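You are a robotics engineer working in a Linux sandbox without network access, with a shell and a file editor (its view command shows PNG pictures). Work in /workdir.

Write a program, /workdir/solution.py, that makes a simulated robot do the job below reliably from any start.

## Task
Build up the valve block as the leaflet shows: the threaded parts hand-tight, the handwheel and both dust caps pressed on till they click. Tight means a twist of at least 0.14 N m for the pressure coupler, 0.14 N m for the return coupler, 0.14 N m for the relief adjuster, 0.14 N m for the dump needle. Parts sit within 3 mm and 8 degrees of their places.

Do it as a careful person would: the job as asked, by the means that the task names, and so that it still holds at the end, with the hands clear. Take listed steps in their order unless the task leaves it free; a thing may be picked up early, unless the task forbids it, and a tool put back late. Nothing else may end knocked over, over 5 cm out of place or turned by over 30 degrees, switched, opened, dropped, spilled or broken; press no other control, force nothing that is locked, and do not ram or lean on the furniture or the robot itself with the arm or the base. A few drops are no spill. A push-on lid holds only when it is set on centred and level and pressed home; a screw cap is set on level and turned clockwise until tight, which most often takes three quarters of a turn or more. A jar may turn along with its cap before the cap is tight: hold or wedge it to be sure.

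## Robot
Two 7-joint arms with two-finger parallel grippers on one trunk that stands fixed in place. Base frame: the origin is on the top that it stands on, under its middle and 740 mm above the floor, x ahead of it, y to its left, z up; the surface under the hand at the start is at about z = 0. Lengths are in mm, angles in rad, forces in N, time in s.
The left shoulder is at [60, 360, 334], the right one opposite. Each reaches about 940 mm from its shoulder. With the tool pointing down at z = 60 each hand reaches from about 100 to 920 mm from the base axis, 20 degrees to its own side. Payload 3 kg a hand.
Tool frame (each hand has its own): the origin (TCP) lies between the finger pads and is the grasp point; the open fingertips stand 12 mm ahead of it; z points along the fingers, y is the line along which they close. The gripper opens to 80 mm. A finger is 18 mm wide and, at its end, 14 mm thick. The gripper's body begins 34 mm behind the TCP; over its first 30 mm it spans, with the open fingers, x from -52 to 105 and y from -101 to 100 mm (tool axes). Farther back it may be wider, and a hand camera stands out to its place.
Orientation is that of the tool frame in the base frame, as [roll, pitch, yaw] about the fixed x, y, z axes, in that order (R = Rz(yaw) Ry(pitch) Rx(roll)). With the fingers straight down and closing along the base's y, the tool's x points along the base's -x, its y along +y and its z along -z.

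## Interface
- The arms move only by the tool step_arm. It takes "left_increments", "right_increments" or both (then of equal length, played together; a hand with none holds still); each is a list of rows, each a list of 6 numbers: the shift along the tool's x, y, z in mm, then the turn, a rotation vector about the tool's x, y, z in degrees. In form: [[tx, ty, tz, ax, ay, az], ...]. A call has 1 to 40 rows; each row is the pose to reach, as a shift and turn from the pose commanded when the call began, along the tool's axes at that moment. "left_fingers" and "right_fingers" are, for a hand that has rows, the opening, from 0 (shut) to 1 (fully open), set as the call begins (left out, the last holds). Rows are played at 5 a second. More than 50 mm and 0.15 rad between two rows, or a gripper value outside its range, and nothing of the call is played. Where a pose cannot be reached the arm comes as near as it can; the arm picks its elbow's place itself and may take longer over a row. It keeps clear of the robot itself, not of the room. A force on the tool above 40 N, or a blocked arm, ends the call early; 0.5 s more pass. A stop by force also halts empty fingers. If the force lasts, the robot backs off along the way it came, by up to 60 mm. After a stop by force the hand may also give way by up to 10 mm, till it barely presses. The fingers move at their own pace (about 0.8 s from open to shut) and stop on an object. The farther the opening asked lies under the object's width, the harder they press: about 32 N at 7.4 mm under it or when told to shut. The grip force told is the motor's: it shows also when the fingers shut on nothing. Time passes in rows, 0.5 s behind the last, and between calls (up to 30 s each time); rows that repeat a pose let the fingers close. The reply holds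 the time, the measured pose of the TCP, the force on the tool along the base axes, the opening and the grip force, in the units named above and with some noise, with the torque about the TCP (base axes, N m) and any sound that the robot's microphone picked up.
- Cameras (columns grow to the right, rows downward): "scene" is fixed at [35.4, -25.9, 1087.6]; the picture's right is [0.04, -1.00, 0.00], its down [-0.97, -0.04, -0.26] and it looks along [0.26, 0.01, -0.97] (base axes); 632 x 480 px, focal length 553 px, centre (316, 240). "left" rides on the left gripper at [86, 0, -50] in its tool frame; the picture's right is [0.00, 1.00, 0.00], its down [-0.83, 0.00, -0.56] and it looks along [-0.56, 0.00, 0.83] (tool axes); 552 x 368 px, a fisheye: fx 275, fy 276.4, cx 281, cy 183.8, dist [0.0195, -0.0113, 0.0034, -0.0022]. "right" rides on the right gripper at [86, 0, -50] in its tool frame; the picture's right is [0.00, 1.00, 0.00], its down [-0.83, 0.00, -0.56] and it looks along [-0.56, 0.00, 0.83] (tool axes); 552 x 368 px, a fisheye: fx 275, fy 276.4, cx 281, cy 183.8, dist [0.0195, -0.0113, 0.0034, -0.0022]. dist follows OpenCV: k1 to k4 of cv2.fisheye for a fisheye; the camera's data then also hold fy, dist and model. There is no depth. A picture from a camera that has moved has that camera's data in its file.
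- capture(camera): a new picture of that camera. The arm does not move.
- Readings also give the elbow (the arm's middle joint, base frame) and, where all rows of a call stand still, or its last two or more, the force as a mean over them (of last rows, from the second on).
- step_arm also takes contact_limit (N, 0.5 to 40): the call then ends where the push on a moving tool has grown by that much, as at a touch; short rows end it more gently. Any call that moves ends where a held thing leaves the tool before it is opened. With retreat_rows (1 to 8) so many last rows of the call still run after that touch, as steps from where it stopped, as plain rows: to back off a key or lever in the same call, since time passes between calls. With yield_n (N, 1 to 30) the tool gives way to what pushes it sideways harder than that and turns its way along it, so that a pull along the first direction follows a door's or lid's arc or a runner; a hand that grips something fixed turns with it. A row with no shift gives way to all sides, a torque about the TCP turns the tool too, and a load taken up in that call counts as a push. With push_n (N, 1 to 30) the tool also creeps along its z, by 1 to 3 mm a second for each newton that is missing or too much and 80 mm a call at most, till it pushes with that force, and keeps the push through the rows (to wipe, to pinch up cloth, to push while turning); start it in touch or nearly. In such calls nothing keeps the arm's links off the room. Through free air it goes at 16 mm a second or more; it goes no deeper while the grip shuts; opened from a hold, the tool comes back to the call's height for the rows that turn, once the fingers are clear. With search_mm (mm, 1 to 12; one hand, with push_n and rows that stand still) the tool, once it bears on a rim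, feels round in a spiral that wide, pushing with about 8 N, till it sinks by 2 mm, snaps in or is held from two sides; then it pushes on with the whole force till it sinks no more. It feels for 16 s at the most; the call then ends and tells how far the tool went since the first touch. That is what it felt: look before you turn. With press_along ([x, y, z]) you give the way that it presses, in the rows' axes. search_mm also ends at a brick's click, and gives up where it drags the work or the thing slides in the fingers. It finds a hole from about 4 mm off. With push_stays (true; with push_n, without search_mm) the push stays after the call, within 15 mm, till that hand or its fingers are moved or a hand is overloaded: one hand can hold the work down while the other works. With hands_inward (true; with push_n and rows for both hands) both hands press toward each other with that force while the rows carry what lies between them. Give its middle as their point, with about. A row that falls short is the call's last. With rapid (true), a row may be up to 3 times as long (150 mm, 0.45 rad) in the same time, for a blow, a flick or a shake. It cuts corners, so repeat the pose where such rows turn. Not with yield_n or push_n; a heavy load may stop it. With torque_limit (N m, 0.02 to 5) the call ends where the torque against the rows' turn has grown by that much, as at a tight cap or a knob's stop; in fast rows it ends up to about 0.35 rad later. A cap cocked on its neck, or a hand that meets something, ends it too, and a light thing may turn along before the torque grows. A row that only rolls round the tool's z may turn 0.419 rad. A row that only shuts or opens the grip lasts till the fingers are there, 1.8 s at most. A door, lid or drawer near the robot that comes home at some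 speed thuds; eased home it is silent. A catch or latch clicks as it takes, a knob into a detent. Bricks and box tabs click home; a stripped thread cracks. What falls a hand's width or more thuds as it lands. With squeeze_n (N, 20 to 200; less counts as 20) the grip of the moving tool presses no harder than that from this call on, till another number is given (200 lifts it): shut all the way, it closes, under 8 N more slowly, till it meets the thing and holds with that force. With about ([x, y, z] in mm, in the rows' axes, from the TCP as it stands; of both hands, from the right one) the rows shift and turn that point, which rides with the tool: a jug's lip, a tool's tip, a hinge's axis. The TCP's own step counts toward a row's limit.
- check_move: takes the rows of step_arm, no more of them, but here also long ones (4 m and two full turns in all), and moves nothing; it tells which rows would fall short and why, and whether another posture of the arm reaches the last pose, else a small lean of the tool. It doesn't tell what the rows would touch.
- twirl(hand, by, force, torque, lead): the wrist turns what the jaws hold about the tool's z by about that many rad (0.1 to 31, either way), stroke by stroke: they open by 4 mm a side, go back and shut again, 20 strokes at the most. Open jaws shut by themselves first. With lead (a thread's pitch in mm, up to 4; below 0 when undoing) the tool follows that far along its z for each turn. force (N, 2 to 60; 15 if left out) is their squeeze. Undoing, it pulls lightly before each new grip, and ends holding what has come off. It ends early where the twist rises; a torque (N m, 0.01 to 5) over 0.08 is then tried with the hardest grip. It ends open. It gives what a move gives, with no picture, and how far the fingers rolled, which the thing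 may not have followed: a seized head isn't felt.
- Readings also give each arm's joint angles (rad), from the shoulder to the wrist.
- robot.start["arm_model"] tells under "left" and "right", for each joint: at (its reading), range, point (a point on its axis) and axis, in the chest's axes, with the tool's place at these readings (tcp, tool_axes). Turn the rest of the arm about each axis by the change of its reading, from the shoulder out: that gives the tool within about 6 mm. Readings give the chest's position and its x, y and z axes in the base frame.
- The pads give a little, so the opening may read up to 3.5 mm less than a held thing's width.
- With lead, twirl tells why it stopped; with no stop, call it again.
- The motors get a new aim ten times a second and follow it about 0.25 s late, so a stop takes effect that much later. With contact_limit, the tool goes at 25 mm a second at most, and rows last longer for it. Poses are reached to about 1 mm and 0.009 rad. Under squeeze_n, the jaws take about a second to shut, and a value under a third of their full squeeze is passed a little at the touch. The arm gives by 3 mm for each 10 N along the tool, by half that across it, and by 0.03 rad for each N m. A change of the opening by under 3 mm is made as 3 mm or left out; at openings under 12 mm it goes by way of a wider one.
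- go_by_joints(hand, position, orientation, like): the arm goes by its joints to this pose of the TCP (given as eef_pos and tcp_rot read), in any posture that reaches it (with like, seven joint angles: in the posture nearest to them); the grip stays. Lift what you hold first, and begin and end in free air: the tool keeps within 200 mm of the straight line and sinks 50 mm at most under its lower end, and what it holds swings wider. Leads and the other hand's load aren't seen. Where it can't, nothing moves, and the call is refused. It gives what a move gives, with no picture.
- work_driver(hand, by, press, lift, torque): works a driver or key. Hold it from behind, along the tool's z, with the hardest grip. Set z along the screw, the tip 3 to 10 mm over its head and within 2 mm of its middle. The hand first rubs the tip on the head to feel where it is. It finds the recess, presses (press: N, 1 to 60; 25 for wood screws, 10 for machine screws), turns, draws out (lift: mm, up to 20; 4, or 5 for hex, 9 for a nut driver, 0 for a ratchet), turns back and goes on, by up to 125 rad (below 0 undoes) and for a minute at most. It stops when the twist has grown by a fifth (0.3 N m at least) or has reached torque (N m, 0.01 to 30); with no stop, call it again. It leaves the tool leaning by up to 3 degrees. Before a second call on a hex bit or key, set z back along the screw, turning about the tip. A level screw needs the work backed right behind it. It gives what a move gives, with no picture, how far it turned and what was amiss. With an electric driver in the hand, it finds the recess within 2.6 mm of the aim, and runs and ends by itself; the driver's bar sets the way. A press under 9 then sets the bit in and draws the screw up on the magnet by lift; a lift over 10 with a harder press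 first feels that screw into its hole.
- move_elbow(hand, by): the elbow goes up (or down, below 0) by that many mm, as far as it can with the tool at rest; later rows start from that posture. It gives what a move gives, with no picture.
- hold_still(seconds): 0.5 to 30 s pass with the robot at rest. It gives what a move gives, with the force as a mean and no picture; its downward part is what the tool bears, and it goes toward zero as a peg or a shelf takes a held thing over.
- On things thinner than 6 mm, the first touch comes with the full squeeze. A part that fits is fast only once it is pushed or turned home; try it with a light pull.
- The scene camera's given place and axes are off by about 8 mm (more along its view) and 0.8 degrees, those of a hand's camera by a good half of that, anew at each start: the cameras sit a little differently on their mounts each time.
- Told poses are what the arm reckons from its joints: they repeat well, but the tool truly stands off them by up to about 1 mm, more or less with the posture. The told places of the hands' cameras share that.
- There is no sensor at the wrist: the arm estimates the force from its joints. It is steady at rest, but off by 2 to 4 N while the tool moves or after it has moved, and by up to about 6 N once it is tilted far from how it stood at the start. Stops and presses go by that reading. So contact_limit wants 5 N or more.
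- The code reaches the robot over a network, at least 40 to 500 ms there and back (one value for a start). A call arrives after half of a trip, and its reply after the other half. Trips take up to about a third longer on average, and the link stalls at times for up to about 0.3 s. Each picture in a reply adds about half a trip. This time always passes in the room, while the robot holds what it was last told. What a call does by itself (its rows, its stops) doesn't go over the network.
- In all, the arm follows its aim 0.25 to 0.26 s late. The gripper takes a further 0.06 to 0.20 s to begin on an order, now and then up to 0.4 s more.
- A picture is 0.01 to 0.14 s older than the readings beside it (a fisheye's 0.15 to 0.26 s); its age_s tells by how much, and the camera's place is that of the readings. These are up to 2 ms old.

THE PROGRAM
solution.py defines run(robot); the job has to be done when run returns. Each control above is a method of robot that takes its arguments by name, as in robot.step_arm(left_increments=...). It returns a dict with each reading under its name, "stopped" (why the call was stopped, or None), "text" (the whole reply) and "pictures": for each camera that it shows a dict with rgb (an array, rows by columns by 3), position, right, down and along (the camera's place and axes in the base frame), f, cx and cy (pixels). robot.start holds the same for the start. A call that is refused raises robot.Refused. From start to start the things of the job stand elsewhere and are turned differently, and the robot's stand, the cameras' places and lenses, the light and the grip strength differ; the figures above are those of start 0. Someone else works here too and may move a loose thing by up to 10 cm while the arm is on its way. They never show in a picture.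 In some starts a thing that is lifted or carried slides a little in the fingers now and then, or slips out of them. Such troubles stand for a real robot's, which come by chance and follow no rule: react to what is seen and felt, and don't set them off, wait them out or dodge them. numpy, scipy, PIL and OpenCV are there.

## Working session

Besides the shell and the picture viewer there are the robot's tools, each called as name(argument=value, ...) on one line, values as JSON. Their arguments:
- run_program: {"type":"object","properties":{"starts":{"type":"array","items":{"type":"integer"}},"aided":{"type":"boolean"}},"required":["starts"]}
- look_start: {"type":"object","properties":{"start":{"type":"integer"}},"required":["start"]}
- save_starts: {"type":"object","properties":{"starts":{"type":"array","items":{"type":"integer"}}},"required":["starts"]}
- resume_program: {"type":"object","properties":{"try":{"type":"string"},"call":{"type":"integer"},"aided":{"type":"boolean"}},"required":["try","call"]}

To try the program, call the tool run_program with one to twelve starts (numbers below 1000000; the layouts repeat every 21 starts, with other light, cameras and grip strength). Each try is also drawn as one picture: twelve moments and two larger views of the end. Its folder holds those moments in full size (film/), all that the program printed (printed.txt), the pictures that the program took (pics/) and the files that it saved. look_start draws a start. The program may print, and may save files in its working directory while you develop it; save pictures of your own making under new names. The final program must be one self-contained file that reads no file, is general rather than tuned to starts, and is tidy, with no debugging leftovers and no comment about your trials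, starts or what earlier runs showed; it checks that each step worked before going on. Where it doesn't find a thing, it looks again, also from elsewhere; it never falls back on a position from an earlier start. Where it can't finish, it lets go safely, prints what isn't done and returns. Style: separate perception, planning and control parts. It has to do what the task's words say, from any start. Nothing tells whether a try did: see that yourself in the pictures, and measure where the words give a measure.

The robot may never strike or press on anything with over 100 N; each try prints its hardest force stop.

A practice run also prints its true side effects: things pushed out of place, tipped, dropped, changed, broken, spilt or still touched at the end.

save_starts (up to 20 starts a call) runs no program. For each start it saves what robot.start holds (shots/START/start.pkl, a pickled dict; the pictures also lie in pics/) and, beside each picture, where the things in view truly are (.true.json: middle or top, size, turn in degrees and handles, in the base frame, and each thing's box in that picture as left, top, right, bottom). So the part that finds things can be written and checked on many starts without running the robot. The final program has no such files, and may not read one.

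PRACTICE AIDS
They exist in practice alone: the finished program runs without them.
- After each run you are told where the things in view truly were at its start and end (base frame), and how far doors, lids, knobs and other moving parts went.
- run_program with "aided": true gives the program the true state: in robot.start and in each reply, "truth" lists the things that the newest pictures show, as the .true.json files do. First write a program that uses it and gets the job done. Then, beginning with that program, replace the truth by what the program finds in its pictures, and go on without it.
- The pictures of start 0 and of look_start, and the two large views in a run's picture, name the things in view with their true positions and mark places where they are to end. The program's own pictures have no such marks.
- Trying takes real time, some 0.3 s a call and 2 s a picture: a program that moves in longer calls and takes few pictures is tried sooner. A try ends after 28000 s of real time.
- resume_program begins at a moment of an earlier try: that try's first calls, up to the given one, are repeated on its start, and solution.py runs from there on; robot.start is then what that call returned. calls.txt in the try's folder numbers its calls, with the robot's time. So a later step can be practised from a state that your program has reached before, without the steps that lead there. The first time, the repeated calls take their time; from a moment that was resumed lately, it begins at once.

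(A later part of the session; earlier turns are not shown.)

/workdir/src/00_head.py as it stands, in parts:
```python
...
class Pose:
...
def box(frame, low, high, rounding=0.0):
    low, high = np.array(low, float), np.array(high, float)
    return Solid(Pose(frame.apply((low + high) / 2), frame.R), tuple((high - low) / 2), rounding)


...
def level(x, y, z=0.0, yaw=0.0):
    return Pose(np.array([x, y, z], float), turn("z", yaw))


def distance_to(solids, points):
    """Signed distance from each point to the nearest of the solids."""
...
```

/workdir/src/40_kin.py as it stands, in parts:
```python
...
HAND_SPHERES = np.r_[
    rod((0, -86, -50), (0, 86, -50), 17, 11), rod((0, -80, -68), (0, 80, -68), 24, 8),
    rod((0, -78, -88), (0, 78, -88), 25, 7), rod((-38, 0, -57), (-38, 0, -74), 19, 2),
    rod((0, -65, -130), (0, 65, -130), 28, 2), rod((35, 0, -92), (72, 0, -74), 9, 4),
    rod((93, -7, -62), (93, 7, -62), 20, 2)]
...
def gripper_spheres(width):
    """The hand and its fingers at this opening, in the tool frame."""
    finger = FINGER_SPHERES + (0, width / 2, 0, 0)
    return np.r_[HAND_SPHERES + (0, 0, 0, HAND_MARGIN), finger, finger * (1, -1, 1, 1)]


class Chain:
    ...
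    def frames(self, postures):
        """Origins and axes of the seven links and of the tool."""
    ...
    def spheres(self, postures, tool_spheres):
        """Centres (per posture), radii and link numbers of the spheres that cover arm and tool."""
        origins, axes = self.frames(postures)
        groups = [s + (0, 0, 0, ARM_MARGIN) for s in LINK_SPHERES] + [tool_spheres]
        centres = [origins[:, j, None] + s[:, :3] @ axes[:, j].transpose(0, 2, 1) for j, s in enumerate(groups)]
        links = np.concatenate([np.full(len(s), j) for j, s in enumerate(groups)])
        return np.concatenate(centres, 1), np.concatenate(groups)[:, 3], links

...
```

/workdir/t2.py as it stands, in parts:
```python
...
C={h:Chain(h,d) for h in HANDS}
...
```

```bash
cd /workdir; ls . src dev runs; cat > t3.py <<'E'
from t2 import *
import glob
log=pickle.load(open('runs/010_start5/log.pkl','rb'))
ch=C['right']; S=ch.shoulder
bb=[box(level(60,-360),(-154,-95,0),(72,95,140))]
def hand_pts():
    g=np.stack(np.meshgrid(np.linspace(-31,31,5),np.linspace(-102,102,15),np.linspace(-126,-34,7)),-1).reshape(-1,3); return g
def row(q):
    c,r,l=ch.spheres([q],gripper_spheres(40)); c=c[0]; r=r-np.where(l<7,8,0)
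    nh=len(HAND_SPHERES); i0=np.flatnonzero(l==7)[0]; l=l.copy(); r[i0:i0+nh]-=3; l[i0+nh-2:i0+nh]=8; l[i0+nh:]=9
    d=distance_to(bb,c)-r
    o,a=ch.frames([q])
    l1=[box(Pose(o[0,0],a[0,0]),(-55,-129,-192),(55,55,55))]; l2=[box(Pose(o[0,1],a[0,1]),(-55,-194,-55),(55,55,129))]
    D=np.linalg.norm(c[:,None]-c,axis=2)-r[:,None]-r
    e=distance_to(l1,c)-r
    f=lambda x:np.array(x).round().astype(int)
    return f([d[l==k].min() for k in (6,7,8,9)]),f([e[l==k].min() for k in (4,5,6,7,8)]),f([D[l==k][:,l<=1].min() for k in (4,5,6,7,8)])
for mast,why,qb,back,qj,p,R,out in log:
    if 'body' in why: print(*row(qb),back,qb)
E
python3 t3.py
```

```text
.:
dev
layouts.pkl
pics
runs
shots
show.py
solution.py
src
start0
t1.py
t2.py
t3.py
v

dev:
base.py
cam.py
e1.py
e2.py
e3.py
e4.py
e5.py
e6.py
e7.py
kin.py
rig0.py

runs:
003_start0
004_start0
005_start0
006_start2
007_start0
008_start0
009_start20
010_start5

src:
00_head.py
40_kin.py
[ 57  32 154 103] [ 82  -1   5 -38  85] [ 87  28  62  35 147] 0 [ 0.99 -0.93 -1.76  2.9   2.37 -0.18 -0.93]
[ 58  21 -10  92] [149 105 104  80  57] [ 91 103 105  88  63] 0 [ 1.41  0.26  0.15  2.86  2.21 -0.04 -2.21]
[44 -4 48 15] [171 105  87  41  83] [114 108 102  62  83] 0 [-2.15  0.83  1.    2.69  2.39 -0.45 -1.57]
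[59 -7 93 43] [107  82  82  30 127] [ 72  39  76  36 149] 4 [-2.7   0.53  1.42  3.    1.79 -0.27 -3.4 ]
[ -9 -25 102  29] [122  30  29  11 137] [ 76  37  41  47 172] 0 [-0.49  0.22 -0.14  2.97  2.58  0.06  1.02]
[ 59  13 -14  43] [121 117 102  64  29] [113 121 106  64  30] 0 [-1.73  0.38 -0.39  2.7  -2.7  -0.39 -3.5 ]
[ 47  -1 105  56] [ 20  68  70  25 116] [ 43  68  80  50 181] 0 [-1.3   0.21 -0.57  2.91 -2.43  0.14  0.2 ]
[ 97  29 148  63] [113 104  92  43 161] [ 99 101  89  46 167] 0 [ 0.11  0.18 -0.22  2.8  -2.67 -0.43  0.16]
[ 93  29 104  84] [ 40  32  24 -12  64] [ 55  63  93  49 137] 0 [ 1.16  0.44 -1.11  2.81 -2.44 -0.21  0.99]
[ 74   4 116  33] [ 95 115 108  51 159] [ 99 113 105  52 171] 0 [ 0.96  0.19 -0.34  2.79 -2.52 -0.44  0.21]
[ 52   0 116  26] [ 92 113  91  59 182] [105 110  89  65 184] 0 [-1.63  0.52 -0.23  2.73 -2.43 -0.42 -0.35]
[73 22 39  0] [109  96  98  50  16] [ 55  38 107  58  26] 4 [ 0.14 -0.33  1.33  3.03  0.48  1.08 -0.28]
[78 28 -6 64] [137  81  79  51  19] [87 14 39 59 38] 0 [ 0.2   0.17  1.52  2.89  2.52 -0.29 -2.88]
[ 53 -14  70  37] [ 74  74  72  27 132] [ 81  74  87  37 130] 4 [-2.5   0.55  0.49  2.81 -2.42 -0.23 -2.98]
[42 -4 23 45] [101  75  74  44  84] [ 89  82  79  42 104] 0 [-1.73  0.3   0.03  2.85 -2.55  0.01 -2.85]
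[19 16 -2 64] [53 34 52 50 52] [53 39 62 48 67] 0 [ 0.49  0.03  0.03  3.02 -2.44  0.18 -3.35]
[ 33 -14   5  42] [25 45 55 19 65] [47 49 65 68 65] 0 [-1.52  0.09 -0.62  2.95 -2.65  0.13 -3.21]
[55  4  3 42] [121 112  97  65  36] [108 110  95  79  55] 0 [-1.9   0.41 -0.14  2.73 -2.57 -0.29 -3.32]
[ 64  15 -13  57] [145 131 115  78  44] [117 130 115  78  45] 0 [ 0.88  0.38 -0.28  2.67 -2.73 -0.39 -3.32]
[ 62   5 124  44] [ 77  65  68  31 154] [ 67  39  58  37 146] 0 [-1.88  0.11  0.55  2.92 -2.34 -0.27 -2.63]
[ 69 -15  46  40] [ 86  98  90  33 141] [ 85  98  92  32 143] 0 [-2.15  0.14 -0.18  2.86 -2.45 -0.38  0.29]
[81 51 18 71] [153 133 117  77  46] [120 132 115  79  47] 0 [-0.34  0.45 -0.24  2.64 -2.74 -0.35 -3.43]
[69  6 91 64] [ 36 104 105  61  99] [  6 100 126  78 109] 0 [-0.2   0.32  0.75  2.92 -1.23  0.98  0.12]
[ 24 -11  29  19] [92 65 64 46 46] [85 69 66 44 62] 0 [-0.87  0.24 -0.02  2.89 -2.61 -0.01 -3.1 ]
[47 -8 59 49] [ 11  60  52  16 138] [ 36  79  84  39 144] 4 [-0.85  0.34 -0.75  2.88 -2.33  0.04 -2.52]
[34 29  5 77] [103  52  72  76  60] [88  9 68 80 74] 8 [-2.17  0.29  0.94  2.88 -2.84  0.08  1.92]
[80 17 75 67] [140 120  96  61  78] [118 130 109  66  96] 4 [-0.82  0.58  0.1   2.65 -2.51 -0.42 -3.15]
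```

```bash
cd /workdir && ls -la . src dev runs && cat src/00_head.py src/40_kin.py
```

```text
.:
total 128
drwxr-xr-x  9 agent agent  4096 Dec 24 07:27 .
drwxr-xr-x 22 root  root   4096 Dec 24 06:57 ..
drwxr-xr-x  2 agent agent  4096 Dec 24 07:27 dev
-rw-r--r--  1 agent agent 54031 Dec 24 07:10 layouts.pkl
drwxr-xr-x  2 agent agent  4096 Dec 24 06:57 pics
drwxr-xr-x 10 agent agent  4096 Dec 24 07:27 runs
drwxr-xr-x 42 agent agent  4096 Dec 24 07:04 shots
-rw-r--r--  1 agent agent   942 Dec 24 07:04 show.py
-rw-r--r--  1 agent agent 19548 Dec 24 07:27 solution.py
drwxr-xr-x  2 agent agent  4096 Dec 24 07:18 src
drwxr-xr-x  3 agent agent  4096 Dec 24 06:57 start0
-rw-r--r--  1 agent agent  1499 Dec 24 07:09 t1.py
-rw-r--r--  1 agent agent  3039 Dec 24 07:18 t2.py
-rw-r--r--  1 agent agent  1025 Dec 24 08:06 t3.py
drwxr-xr-x  2 agent agent  4096 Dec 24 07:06 v

dev:
total 56
drwxr-xr-x 2 agent agent 4096 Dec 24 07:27 .
drwxr-xr-x 9 agent agent 4096 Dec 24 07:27 ..
-rw-r--r-- 1 agent agent 2034 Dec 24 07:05 base.py
-rw-r--r-- 1 agent agent 1828 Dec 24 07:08 cam.py
-rw-r--r-- 1 agent agent 1182 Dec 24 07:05 e1.py
-rw-r--r-- 1 agent agent 1100 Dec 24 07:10 e2.py
-rw-r--r-- 1 agent agent 1977 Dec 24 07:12 e3.py
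-rw-r--r-- 1 agent agent  918 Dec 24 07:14 e4.py
-rw-r--r-- 1 agent agent 4593 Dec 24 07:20 e5.py
-rw-r--r-- 1 agent agent 3060 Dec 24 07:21 e6.py
-rw-r--r-- 1 agent agent 2033 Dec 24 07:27 e7.py
-rw-r--r-- 1 agent agent 1691 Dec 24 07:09 kin.py
-rw-r--r-- 1 agent agent 3860 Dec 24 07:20 rig0.py

runs:
total 40
drwxr-xr-x 10 agent agent 4096 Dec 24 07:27 .
drwxr-xr-x  9 agent agent 4096 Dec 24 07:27 ..
drwxr-xr-x  4 agent agent 4096 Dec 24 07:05 003_start0
drwxr-xr-x  4 agent agent 4096 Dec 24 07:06 004_start0
drwxr-xr-x  4 agent agent 4096 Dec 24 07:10 005_start0
drwxr-xr-x  4 agent agent 4096 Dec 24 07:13 006_start2
drwxr-xr-x  4 agent agent 4096 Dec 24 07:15 007_start0
drwxr-xr-x  4 agent agent 4096 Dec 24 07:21 008_start0
drwxr-xr-x  4 agent agent 4096 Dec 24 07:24 009_start20
drwxr-xr-x  4 agent agent 4096 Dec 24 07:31 010_start5

src:
total 24
drwxr-xr-x 2 agent agent  4096 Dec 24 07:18 .
drwxr-xr-x 9 agent agent  4096 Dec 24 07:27 ..
-rw-r--r-- 1 agent agent  3331 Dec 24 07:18 00_head.py
-rw-r--r-- 1 agent agent 10324 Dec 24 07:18 40_kin.py
"""Builds up the valve block as its leaflet shows.

Layout of this file: geometry and the catalogue of parts, perception, planning, control, the job.
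Lengths are in mm, in the robot's base frame unless a name says otherwise; angles in degrees,
joint angles in rad.
"""
from dataclasses import dataclass, field

import cv2
import numpy as np
from scipy import ndimage
from scipy.optimize import least_squares
from scipy.sparse.csgraph import dijkstra
from scipy.spatial.transform import Rotation

HANDS = ("left", "right")
UP = np.array([0.0, 0.0, 1.0])
DOWN = np.diag([-1.0, 1.0, -1.0])            # fingers down, hand camera on the robot's side
RANDOM = np.random.default_rng(0)


class Trouble(Exception):
    """A step did not work out; the message says which and how."""


# ======================================================================================
# Geometry
# ======================================================================================

def turn(axis, degrees):
    return Rotation.from_euler(axis, degrees, degrees=True).as_matrix()


def unit(v):
    v = np.asarray(v, float)
    return v / np.maximum(np.linalg.norm(v, axis=-1, keepdims=True), 1e-9)


def nearest_rotation(matrix):
    u, _, vt = np.linalg.svd(matrix)
    return u @ vt


def frame_along(axis):
    """A rotation whose third column is this axis, and whose second column is level."""
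    side = np.cross(UP, axis)
    side = unit(side) if np.linalg.norm(side) > 1e-4 else np.array([0.0, 1.0, 0.0])
    return np.column_stack([np.cross(side, axis), side, axis])


def angle_between(a, b):
    return float(np.degrees(np.arccos(np.clip(unit(a) @ unit(b), -1, 1))))


@dataclass
class Pose:
    p: np.ndarray
    R: np.ndarray

    def __matmul__(self, other):
        return Pose(self.p + self.R @ other.p, self.R @ other.R)

    def apply(self, points):
        return np.asarray(points, float) @ self.R.T + self.p

    def inverse(self):
        return Pose(-self.R.T @ self.p, self.R.T)

    def shifted(self, by):
        return Pose(self.p + by, self.R)

    @property
    def z(self):
        return self.R[:, 2]


@dataclass
class Solid:
    """A box with rounded upright edges; with the largest rounding it is a cylinder."""
    pose: Pose
    half: tuple
    rounding: float = 0.0


def box(frame, low, high, rounding=0.0):
    low, high = np.array(low, float), np.array(high, float)
    return Solid(Pose(frame.apply((low + high) / 2), frame.R), tuple((high - low) / 2), rounding)


def cylinder(frame, radius, low, high):
    return box(frame, (-radius, -radius, low), (radius, radius, high), radius)


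def level(x, y, z=0.0, yaw=0.0):
    return Pose(np.array([x, y, z], float), turn("z", yaw))


def distance_to(solids, points):
    """Signed distance from each point to the nearest of the solids."""
    nearest = np.full(points.shape[:-1], np.inf)
    for solid in solids:
        local = np.abs((points - solid.pose.p) @ solid.pose.R) - solid.half
        x, y, z = local[..., 0] + solid.rounding, local[..., 1] + solid.rounding, local[..., 2]
        flat = np.hypot(np.maximum(x, 0), np.maximum(y, 0)) + np.minimum(np.maximum(x, y), 0) - solid.rounding
        gap = np.hypot(np.maximum(flat, 0), np.maximum(z, 0)) + np.minimum(np.maximum(flat, z), 0)
        nearest = np.minimum(nearest, gap)
    return nearest


# ======================================================================================
# Planning: the robot's body
# ======================================================================================

def rod(start, end, radius, count):
    """A row of spheres, each as x, y, z, radius."""
    return np.c_[np.linspace(start, end, count), np.full(count, radius)]


LINK_A = (0, 0, 0, 82.5, -82.5, 0, 88)       # modified Denavit-Hartenberg figures of an arm
LINK_D = (0, 0, 316, 0, 384, 0, 0)
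LINK_TWIST = (0, -90, 90, 90, -90, 90, 90)
JOINT_SIGN = {"left": (-1, 1, -1, -1, -1, -1, -1), "right": (1, 1, 1, -1, 1, -1, 1)}
JOINT_ZERO = (0, 0, 0, 0, 0, np.pi, 0)
TOOL_LENGTH = 207.0
LINK_SPHERES = (
    np.r_[rod((0, -75, 0), (0, -30, 0), 58, 2), rod((0, -15, -65), (0, 0, -170), 58, 3)],
    np.r_[rod((0, 0, 30), (0, 0, 75), 58, 2), rod((0, -65, 15), (0, -170, 0), 58, 3)],
    np.r_[rod((0, 0, -110), (30, 10, -50), 58, 2), rod((82, 20, 0), (82, 60, 0), 55, 2)],
    np.r_[rod((0, 0, 20), (0, 0, 60), 55, 2), rod((-50, 50, 10), (-82, 95, 0), 58, 2)],
    np.r_[rod((0, 0, -230), (0, 35, -185), 56, 2), rod((0, 75, -145), (0, 95, -55), 36, 4),
          rod((0, 45, 0), (0, 80, 0), 52, 2)],
    np.r_[[(0, 0, 0, 50)], rod((85, -10, 0), (85, 38, 0), 48, 2)],
    rod((0, 0, 45), (0, 0, 72), 47, 2),
)
HAND_SPHERES = np.r_[
    rod((0, -86, -50), (0, 86, -50), 17, 11), rod((0, -80, -68), (0, 80, -68), 24, 8),
    rod((0, -78, -88), (0, 78, -88), 25, 7), rod((-38, 0, -57), (-38, 0, -74), 19, 2),
    rod((0, -65, -130), (0, 65, -130), 28, 2), rod((35, 0, -92), (72, 0, -74), 9, 4),
    rod((93, -7, -62), (93, 7, -62), 20, 2)]
FINGER_SPHERES = np.array([(-3, 7, 5, 7), (3, 7, 5, 7), (-3, 7, -3, 7), (3, 7, -3, 7),
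                           (0, 14, -14, 10), (0, 18, -27, 11)], float)
FINGERTIP = 12.0                             # how far the fingertips stand ahead of the TCP
ARM_MARGIN, HAND_MARGIN = 8.0, 3.0


def gripper_spheres(width):
    """The hand and its fingers at this opening, in the tool frame."""
    finger = FINGER_SPHERES + (0, width / 2, 0, 0)
    return np.r_[HAND_SPHERES + (0, 0, 0, HAND_MARGIN), finger, finger * (1, -1, 1, 1)]


class Chain:
    """Kinematics of one arm, for many postures at once."""

    def __init__(self, hand, start):
        model = start["arm_model"][hand]
        self.sign = np.array(JOINT_SIGN[hand])
        self.low, self.high = np.array(model["range"]).T
        self.shoulder = np.array(model["point"][0]) + start["chest position"]
        self.twists = [turn("x", twist) for twist in LINK_TWIST]
        self.tool_turn = np.eye(3)
        self.tool_turn = self.frames([model["at"]])[1][0, 7].T @ nearest_rotation(np.array(model["tool_axes"]).T)

    def frames(self, postures):
        """Origins and axes of the seven links and of the tool."""
        angles = np.asarray(postures, float) * self.sign + JOINT_ZERO
        count = len(angles)
        origins, axes = np.empty((count, 8, 3)), np.empty((count, 8, 3, 3))
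        p, R = np.tile(self.shoulder, (count, 1)), np.tile(np.eye(3), (count, 1, 1))
        for j in range(7):
            R = (R.reshape(-1, 3) @ self.twists[j]).reshape(-1, 3, 3)
            p = p + LINK_A[j] * R[..., 0] + LINK_D[j] * R[..., 2]
            c, s = np.cos(angles[:, j, None]), np.sin(angles[:, j, None])
            R = np.stack([c * R[..., 0] + s * R[..., 1], c * R[..., 1] - s * R[..., 0], R[..., 2]], -1)
            origins[:, j], axes[:, j] = p, R
        origins[:, 7], axes[:, 7] = p + TOOL_LENGTH * R[..., 2], R @ self.tool_turn
        return origins, axes

    def tool(self, posture):
        origins, axes = self.frames([posture])
        return Pose(origins[0, 7], axes[0, 7])

    def spheres(self, postures, tool_spheres):
        """Centres (per posture), radii and link numbers of the spheres that cover arm and tool."""
        origins, axes = self.frames(postures)
        groups = [s + (0, 0, 0, ARM_MARGIN) for s in LINK_SPHERES] + [tool_spheres]
        centres = [origins[:, j, None] + s[:, :3] @ axes[:, j].transpose(0, 2, 1) for j, s in enumerate(groups)]
        links = np.concatenate([np.full(len(s), j) for j, s in enumerate(groups)])
        return np.concatenate(centres, 1), np.concatenate(groups)[:, 3], links

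    def room(self, postures):
        """How far the joint nearest to its end is from it."""
        return np.minimum(postures - self.low, self.high - postures).min(-1)

    def solve(self, p, R, seeds, steps=40, centring=0.3):
        """Postures near the seeds that bring the tool to these poses, and which of them do."""
        q = np.array(seeds, float)
        low, high = self.low + 0.03, self.high - 0.03
        for step in range(steps):
            origins, axes = self.frames(q)
            miss = np.c_[(p - origins[:, 7]) / 300,
                         Rotation.from_matrix(R @ axes[:, 7].transpose(0, 2, 1)).as_rotvec()]
            pivots = axes[:, :7, :, 2] * self.sign[:, None]
            jacobian = np.concatenate([np.cross(pivots, origins[:, 7:] - origins[:, :7]) / 300, pivots], 2)
            urge = np.clip(low + 0.5 - q, 0, None) - np.clip(q - high + 0.5, 0, None)
            urge *= centring * (step < steps - 6)
            free = np.ones_like(q)
            for _ in range(2):
                jt = jacobian * free[..., None]
                j = jt.transpose(0, 2, 1)
                pull = np.linalg.solve(j @ jt + 1e-3 * np.eye(6), miss[..., None] - j @ urge[..., None])
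                change = urge * free + (jt @ pull)[..., 0]
                free *= ~(((q <= low) & (change < 0)) | ((q >= high) & (change > 0)))
            change *= np.minimum(1, 0.5 / (np.abs(change).max(1, keepdims=True) + 1e-9))
            q = np.clip(q + change, low, high)
        return q, np.linalg.norm(miss, axis=1) < 0.003

    def seeds(self, points):
        """Random postures that face these points roughly, elbow up."""
        towards = np.asarray(points) - self.shoulder
        count = len(towards)
        q = RANDOM.uniform((-0.7, -0.3, -0.7, 1.8, -2.6, -0.2, -3.3), (0.7, 0.8, 0.7, 2.9, 2.6, 1.3, 1.8), (count, 7))
        q[:, 0] += self.sign[0] * np.arctan2(towards[:, 1], towards[:, 0])
        q[:, 4] *= RANDOM.choice([0.2, 1.0], count)
        return np.clip(q, self.low + 0.1, self.high - 0.1)


def foot_solids(shoulder):
    """The fixed foot of an arm."""
    foot = level(shoulder[0], shoulder[1])
    return [cylinder(foot, 73, 0, 45), cylinder(foot, 66, 0, 90), cylinder(foot, 59, 0, 145),
            box(foot, (-155, -97, 0), (25, 97, 16), 25), box(foot, (-145, -76, 0), (10, 76, 80), 25),
            box(foot, (-105, -62, 0), (0, 62, 120), 25)]


def mast_solids():
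    """The camera mast between the arms."""
    foot = level(8, 0)
    return [cylinder(foot, 52, 0, 52), cylinder(foot, 40, 0, 100), box(foot, (-105, -28, 96), (72, 28, 117)),
            cylinder(Pose(foot.p + 117 * UP, turn("y", -13)), 18, 0, 900)]


class Space:
    """Where one arm may be: clear of the bench, the solids, the other arm and itself."""

    def __init__(self, chain, tool_spheres, solids, other_arm):
        self.chain, self.tool_spheres, self.solids, self.other_arm = chain, tool_spheres, solids, other_arm

    def tool_clearance(self, p, R):
        centres = p[:, None] + self.tool_spheres[:, :3] @ R.transpose(0, 2, 1)
        return (self._gaps(centres) - self.tool_spheres[:, 3]).min(1)

    def clearance(self, postures):
        centres, radii, links = self.chain.spheres(postures, self.tool_spheres)
        outer, wrist, inner = links >= 2, links >= 4, links <= 1
        forearm = np.flatnonzero(links == 4)[:5]
        other, other_radii = self.other_arm
        return np.min([
            (self._gaps(centres[:, outer]) - radii[outer]).min(1),
            self._between(centres[:, wrist], radii[wrist], centres[:, inner], radii[inner] - ARM_MARGIN),
            self._between(centres[:, links == 7], radii[links == 7], centres[:, forearm], radii[forearm] - 20),
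            self._between(centres[:, outer], radii[outer], other[None], other_radii)], 0)

    def _gaps(self, centres):
        bounds = np.minimum(centres[..., 0] + 330, 1000 - np.abs(centres[..., 1]))
        return np.minimum(np.minimum(distance_to(self.solids, centres), centres[..., 2]), bounds)

    @staticmethod
    def _between(a, a_radii, b, b_radii):
        squares = (a * a).sum(-1)[:, :, None] + (b * b).sum(-1)[:, None] - 2 * a @ b.transpose(0, 2, 1)
        return (np.sqrt(np.maximum(squares, 0)) - a_radii[:, None] - b_radii).min((1, 2))

    def route(self, start, goal, margin):
        """Postures from start to goal with straight, clear joint moves between them, or None."""
        ends = np.array([start, goal])
        end_gaps = np.minimum(self.clearance(ends) - 1, margin)

        def needed(postures):
            away = np.abs(postures[:, None] - ends).max(-1)
            return np.minimum((end_gaps + 40 * away).min(1), margin)

        def clear(a, b):
            postures = np.linspace(a, b, int(np.abs(b - a).max() / 0.035) + 2)
            return (self.clearance(postures) >= needed(postures)).all()

        if clear(start, goal):
            return [goal]
        for count, spread in ((150, 0.35), (400, 0.7)):
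            along = np.clip(RANDOM.uniform(-0.3, 1.3, (count, 1)), 0, 1)
            nodes = start + along * (goal - start) + RANDOM.normal(0, spread, (count, 7)) * RANDOM.random((count, 1))
            nodes = np.clip(nodes, self.chain.low + 0.06, self.chain.high - 0.06)
            nodes = np.r_[ends, nodes[self.clearance(nodes) >= needed(nodes)]]
            cost = np.linalg.norm((nodes[:, None] - nodes) * (1, 1.3, 1, 1, 0.6, 0.6, 0.4), axis=2) + 0.2
            checked = set()
            for _ in range(300):
                before = dijkstra(cost, indices=0, return_predecessors=True)[1]
                if before[1] < 0:
                    break
                path = [1]
                while path[0] != 0:
                    path.insert(0, before[path[0]])
                for a, b in zip(path, path[1:]):
                    if (a, b) not in checked and not clear(nodes[a], nodes[b]):
                        cost[a, b] = cost[b, a] = 0
                        break
                    checked.add((a, b))
                else:
                    return list(nodes[path[1:]])
        return None
```

```bash
cd /workdir && cat dev/rig0.py dev/e5.py dev/cam.py
```

```text
import pickle,time
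np.set_printoptions(precision=2,suppress=True,linewidth=200)
PARK=np.array([-1.0,-0.3,0,1.9,0,1.5,0])
def other(h): return HANDS[1-HANDS.index(h)]
class Rig:
    def __init__(s,robot):
        s.robot=robot; s.now=robot.start; s.chain={h:Chain(h,robot.start) for h in HANDS}
        s.aim={h:s.pose(h) for h in HANDS}; s.shots=[]; s.truth={}
        s.fixed=mast_solids()+foot_solids(s.chain['left'].shoulder)+foot_solids(s.chain['right'].shoulder)
    def pose(s,h): return Pose(np.array(s.now[h+'_eef_pos'],float),Rotation.from_euler('xyz',s.now[h+'_tcp_rot']).as_matrix())
    def q(s,h): return np.array(s.now[h+'_joint angles'])
    def call(s,name,**k):
        s.now=getattr(s.robot,name)(**k); return s.now
    def extra(s): return {k:v for k,v in s.now.items() if (k not in s.robot.start or k=='stopped') and 'joints allow' not in k and v is not None and k!='truth'}
    def say(s,h,tag): print(f"{s.now['clock']:6.1f} {tag}",h,s.pose(h).p,'off',s.pose(h).p-s.aim[h].p,'F',s.now[h+'_contact_force'],'M',s.now[h+'_moment'],'w',s.now[h+'_width'],s.now[h+'_gripper_force'],s.extra())
    def space(s,h,solids,width,held=None):
        o=other(h); c,r,_=s.chain[o].spheres([s.q(o)],gripper_spheres(80))
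        t=gripper_spheres(width)
        if held is not None: t=np.r_[t,held]
        return Space(s.chain[h],t,s.fixed+solids,(c[0],r))
    def travel(s,h,goal,space,pose=None):
        path=space.route(s.q(h),goal,15)
        if path is None: raise Trouble('no route')
        a=s.q(h)
        for b in path:
            n=int(np.ceil(np.abs(b-a).max()/1.6))
            for q in np.linspace(a,b,n+1)[1:]:
                T=s.chain[h].tool(q)
                if pose is not None and np.allclose(q,goal): T=pose
                s.call('go_by_joints',hand=h,position=T.p.tolist(),orientation=Rotation.from_matrix(T.R).as_euler('xyz').tolist(),like=q.tolist())
                s.aim[h]=T
                if np.abs(s.q(h)-q).max()>0.05 or s.now['stopped']: print('posture differs',q,s.q(h),s.now['stopped'])
            a=b
    def glide(s,h,T,step=20,width=None,hold=0,**k):
        A=s.aim[h]; d=A.R.T@(T.p-A.p); rv=Rotation.from_matrix(A.R.T@T.R).as_rotvec()
        n=int(max(1,np.ceil(np.linalg.norm(d)/step),np.ceil(np.linalg.norm(rv)/0.14)))
        rows=[(np.r_[d,np.degrees(rv)]*min(1,i/n)).tolist() for i in range(1,n+1+hold)]
        k[h+'_increments']=rows
        if width is not None: k[h+'_fingers']=width/80
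        s.call('step_arm',**k)
        s.aim[h]=s.pose(h) if s.now['stopped'] or 'push_n' in k else T
    def fingers(s,h,w,**k): s.glide(h,s.aim[h],width=w,**k)
    def snap(s,h,tag='',still=True):
        if still: s.call('hold_still',seconds=0.5)
        r=s.robot.capture(camera=h); pic=dict(r['pictures'][h]); pic.update(tag=tag,hand=h,truth=r.get('truth'),now={k:v for k,v in s.now.items() if k not in('truth','pictures','text')})
        s.shots.append(pic); return pic
    def save(s): pickle.dump(s.shots,open('shots.pkl','wb'))
    def options(s,h,space,poses,backs,costs,per=8):
        C=s.chain[h]; p=np.array([T.p for T in poses]); R=np.array([T.R for T in poses]); backs=np.array(backs,float)
        ok=np.flatnonzero((space.tool_clearance(p,R)>0)&(space.tool_clearance(p+backs,R)>0))
        if not len(ok): return []
        i=np.repeat(ok,per); seeds=C.seeds(p[i]); seeds[::per]=s.q(h)
        q,g=C.solve(p[i],R[i],seeds); i,q=i[g],q[g]
        if not len(i): return []
        q2,g=C.solve(p[i]+backs[i],R[i],q,10,0)
        cl=np.minimum(space.clearance(q),space.clearance(q2)); room=np.minimum(C.room(q),C.room(q2))
        g&=(cl>0)&(room>0.06)&(np.abs(q2-q).max(1)<0.6)
        cost=np.array(costs)[i]+np.linalg.norm(q2-s.q(h),axis=1)*0.3+4*np.clip(0.35-room,0,1)+0.1*np.clip(10-cl,0,10)
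        return sorted([(cost[k],h,i[k],q2[k],q[k]) for k in np.flatnonzero(g)],key=lambda a:a[0])
GH={'check poppet':38,'relief poppet':38,'check spring':28,'relief spring':28,'pressure coupler':52,'return coupler':48,'relief adjuster':33,'dump needle':45,'pressure dust cap':15,'return dust cap':19,'dump handwheel':15}
def run(robot):
    g=Rig(robot)
    try: job(g,robot)
    finally: g.save()
def job(g,robot):
    T=robot.start['truth']; T=T['things'] if isinstance(T,dict) else T
    lf=[x for x in T if x['name']=='leaflet'][0]
    b=[x for x in T if 'board' in x['name']][0]; bc=np.array(b['centre'][:2])+[0,235 if 'coup' in b['name'] else -235]
    fixed=[box(level(*bc),(-55,-70,0),(55,70,60)),box(level(*bc),(-70,-115,0),(70,115,10)),box(level(*bc),(-13,-92,0),(13,92,33)),box(level(bc[0],bc[1]+235),(-55,-85,0),(55,85,20)),box(level(bc[0],bc[1]-235),(-62,-75,0),(62,75,24))]
    F=level(*lf['centre'][:2],0,lf['yaw']+90)@Pose(np.array([-96.,0,0]),turn('y',27))
    fixed.append(box(F,(0,-212,0),(120,212,300)))
    P=[dict(name=x['name'],p=np.array([*x['centre'][:2],x['foot_top_z'][0]]),r=x['size'][0]/2,h=x['size'][2]) for x in T if x['name'] in GH]
    def solids(ex=None): return fixed+[cylinder(level(*y['p']),y['r'],0,y['h']) for y in P if y is not ex]
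    ports={k:np.array([bc[0]+a,bc[1]+b,60.]) for k,a,b in(('P',28,36),('T',28,-36),('R',-28,36),('D',-28,-36))}
    def park(h):
        if np.abs(g.q(h)-PARK).max()>0.1: g.travel(h,PARK,g.space(h,solids(),80))
    def pick(x,h,pitches=(0,)):
        park(other(h)); w=2*x['r']+18
        sp=g.space(h,solids(x),w)
        Y=[(y,pt) for y in range(-180,180,15) for pt in pitches]
        poses=[Pose(x['p']+UP*max(GH[x['name']],2+12*np.cos(np.radians(pt))+9*abs(np.sin(np.radians(pt)))),turn('z',y)@turn('y',pt)@DOWN) for y,pt in Y]
        _,_,i,q2,q=g.options(h,sp,poses,[-55*t.z for t in poses],[abs(pt)/15 for y,pt in Y])[0]
        G=poses[i]; print('pick',x['name'],Y[i],q2,q)
        g.fingers(h,80); g.travel(h,q2,g.space(h,solids(),80),G.shifted(-55*G.z)); g.say(h,'pre'); g.snap(h,'pre '+x['name']); g.say(h,'settled')
        g.fingers(h,w); g.glide(h,G,12); g.say(h,'at'); print(g.q(h)); g.snap(h,'at '+x['name']); g.say(h,'settled')
        g.fingers(h,0,hold=3); g.say(h,'shut'); g.glide(h,G.shifted(-55*G.z),12); g.snap(h,'held '+x['name']); g.say(h,'lifted')
        x['in']=G.inverse()@level(*x['p']); x['pitch']=Y[i][1]; x['gz']=G.p[2]-x['p'][2]
    def bring(x,h,foot,yaws=range(-180,180,15)):
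        held=np.c_[x['in'].apply(np.linspace((0,0,x['r']*.8),(0,0,x['h']-x['r']*.8),3)),np.full(3,x['r'])]
        sp=g.space(h,solids(x),2*x['r'],held)
        poses=[Pose(foot+UP*(x['gz']+12),turn('z',y)@turn('y',x['pitch'])@DOWN) for y in yaws]
        _,_,i,q2,q=g.options(h,sp,poses,[20*UP for t in poses],[abs(y)/90 for y in yaws])[0]
        g.travel(h,q2,sp,poses[i].shifted(20*UP)); G=poses[i].shifted(-12*UP)
        g.glide(h,G.shifted(8*UP),8); g.snap(h,'over '+x['name']); g.say(h,'over'); return G
    def leave(x,h,p):
        g.fingers(h,max(g.now[h+'_width']+14,18),hold=2); g.say(h,'open'); g.glide(h,g.aim[h].shifted(-60*g.aim[h].z),12); x['p']=np.array(p)
        print('   truth',[ (t['centre'],t['tilt'],t['yaw']) for t in g.snap(h,'left '+x['name'])['truth'] if t['name']==x['name']])
    N=lambda n:[x for x in P if x['name']==n]
    for x,port,h,deep in ((N('check poppet')[0],'P','left',23),(N('check poppet')[1],'T','left',23),(N('relief poppet')[0],'R','left',23),
                     (N('check spring')[0],'P','left',13),(N('check spring')[1],'T','left',13),(N('relief spring')[0],'R','left',13)):
        pick(x,h); G=bring(x,h,ports[port]); g.glide(h,G.shifted(-deep*UP),4,contact_limit=6); g.say(h,'in'); leave(x,h,ports[port]-[0,0,x['h']])
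    for x,port,h in ((N('pressure coupler')[0],'P','right'),(N('return coupler')[0],'T','right'),(N('relief adjuster')[0],'R','right'),(N('dump needle')[0],'D','right')):
        if x['name']=='relief adjuster':
            pick(x,h,(-15,15,30)); spot=np.array([450,-520,0.]); G=bring(x,h,spot); g.glide(h,G.shifted(-2*UP),3,contact_limit=5); g.say(h,'down'); leave(x,h,spot)
        pick(x,h); G=bring(x,h,ports[port],range(-45,46,15)); g.glide(h,G.shifted(-25*UP),3,contact_limit=7); g.say(h,'in'); g.snap(h,'in '+x['name']); g.say(h,'settled')
        for k in range(3):
            g.call('twirl',hand=h,by=12,force=25,torque=0.25,lead=1.5); g.say(h,'twirl'); g.aim[h]=g.pose(h)
            print('   truth',[ (t['centre'],t['tilt'],t['yaw']) for t in g.snap(h,'tw '+x['name'])['truth'] if t['name']==x['name']])
            if 'tight' in g.now['text'] or 'twist' in g.now['text']: break
        leave(x,h,ports[port]-[0,0,12])
import numpy as np, cv2
from scipy.spatial.transform import Rotation as Rot
class View:
    def __init__(s,pic,corr=None):
        s.pic=pic; s.rgb=pic['rgb']
        R=np.array([pic['right'],pic['down'],pic['along']],float).T
        u,_,vt=np.linalg.svd(R); s.R0=u@vt; s.p0=np.array(pic['position'],float)
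        s.f=np.array([pic['f'],pic.get('fy',pic['f'])]); s.c=np.array([pic['cx'],pic['cy']])
        s.k=np.array(pic['dist']) if pic.get('model')=='fisheye' else None
        s.set(np.zeros(6) if corr is None else corr)
    def set(s,c):
        s.p=s.p0+s.R0@c[:3]; s.R=s.R0@Rot.from_rotvec(c[3:6]).as_matrix()
    def project(s,P):
        q=(np.asarray(P,float)-s.p)@s.R
        if s.k is None: return q[...,:2]/np.maximum(q[...,2:],1e-3)*s.f+s.c
        r=np.maximum(np.hypot(q[...,0],q[...,1]),1e-9); t=np.arctan2(r,q[...,2]); t2=t*t
        d=t*(1+t2*(s.k[0]+t2*(s.k[1]+t2*(s.k[2]+t2*s.k[3]))))
        d=np.where(t>1.45,t*3,d)
        return q[...,:2]*(d/r)[...,None]*s.f+s.c
    def rays(s,uv):
        m=(np.asarray(uv,float)-s.c)/s.f
        if s.k is None: q=np.concatenate([m,np.ones_like(m[...,:1])],-1); q/=np.linalg.norm(q,axis=-1,keepdims=True)
        else:
            d=np.maximum(np.linalg.norm(m,axis=-1),1e-9); t=d.copy()
            for _ in range(6):
                t2=t*t; t=d/(1+t2*(s.k[0]+t2*(s.k[1]+t2*(s.k[2]+t2*s.k[3]))))
            q=np.concatenate([m*(np.sin(t)/d)[...,None],np.cos(t)[...,None]],-1)
        return q@s.R.T
    def hit(s,uv,z):
        r=s.rays(uv); return s.p+r*((z-s.p[2])/r[...,2])[...,None]
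    def warp(s,o,a,b,w,h,img=None):
        i,j=np.meshgrid(np.arange(w),np.arange(h))
        uv=s.project(np.array(o)+i[...,None]*np.array(a)+j[...,None]*np.array(b)).astype('f4')
        return cv2.remap(s.rgb if img is None else img,uv[...,0],uv[...,1],cv2.INTER_CUBIC)
```

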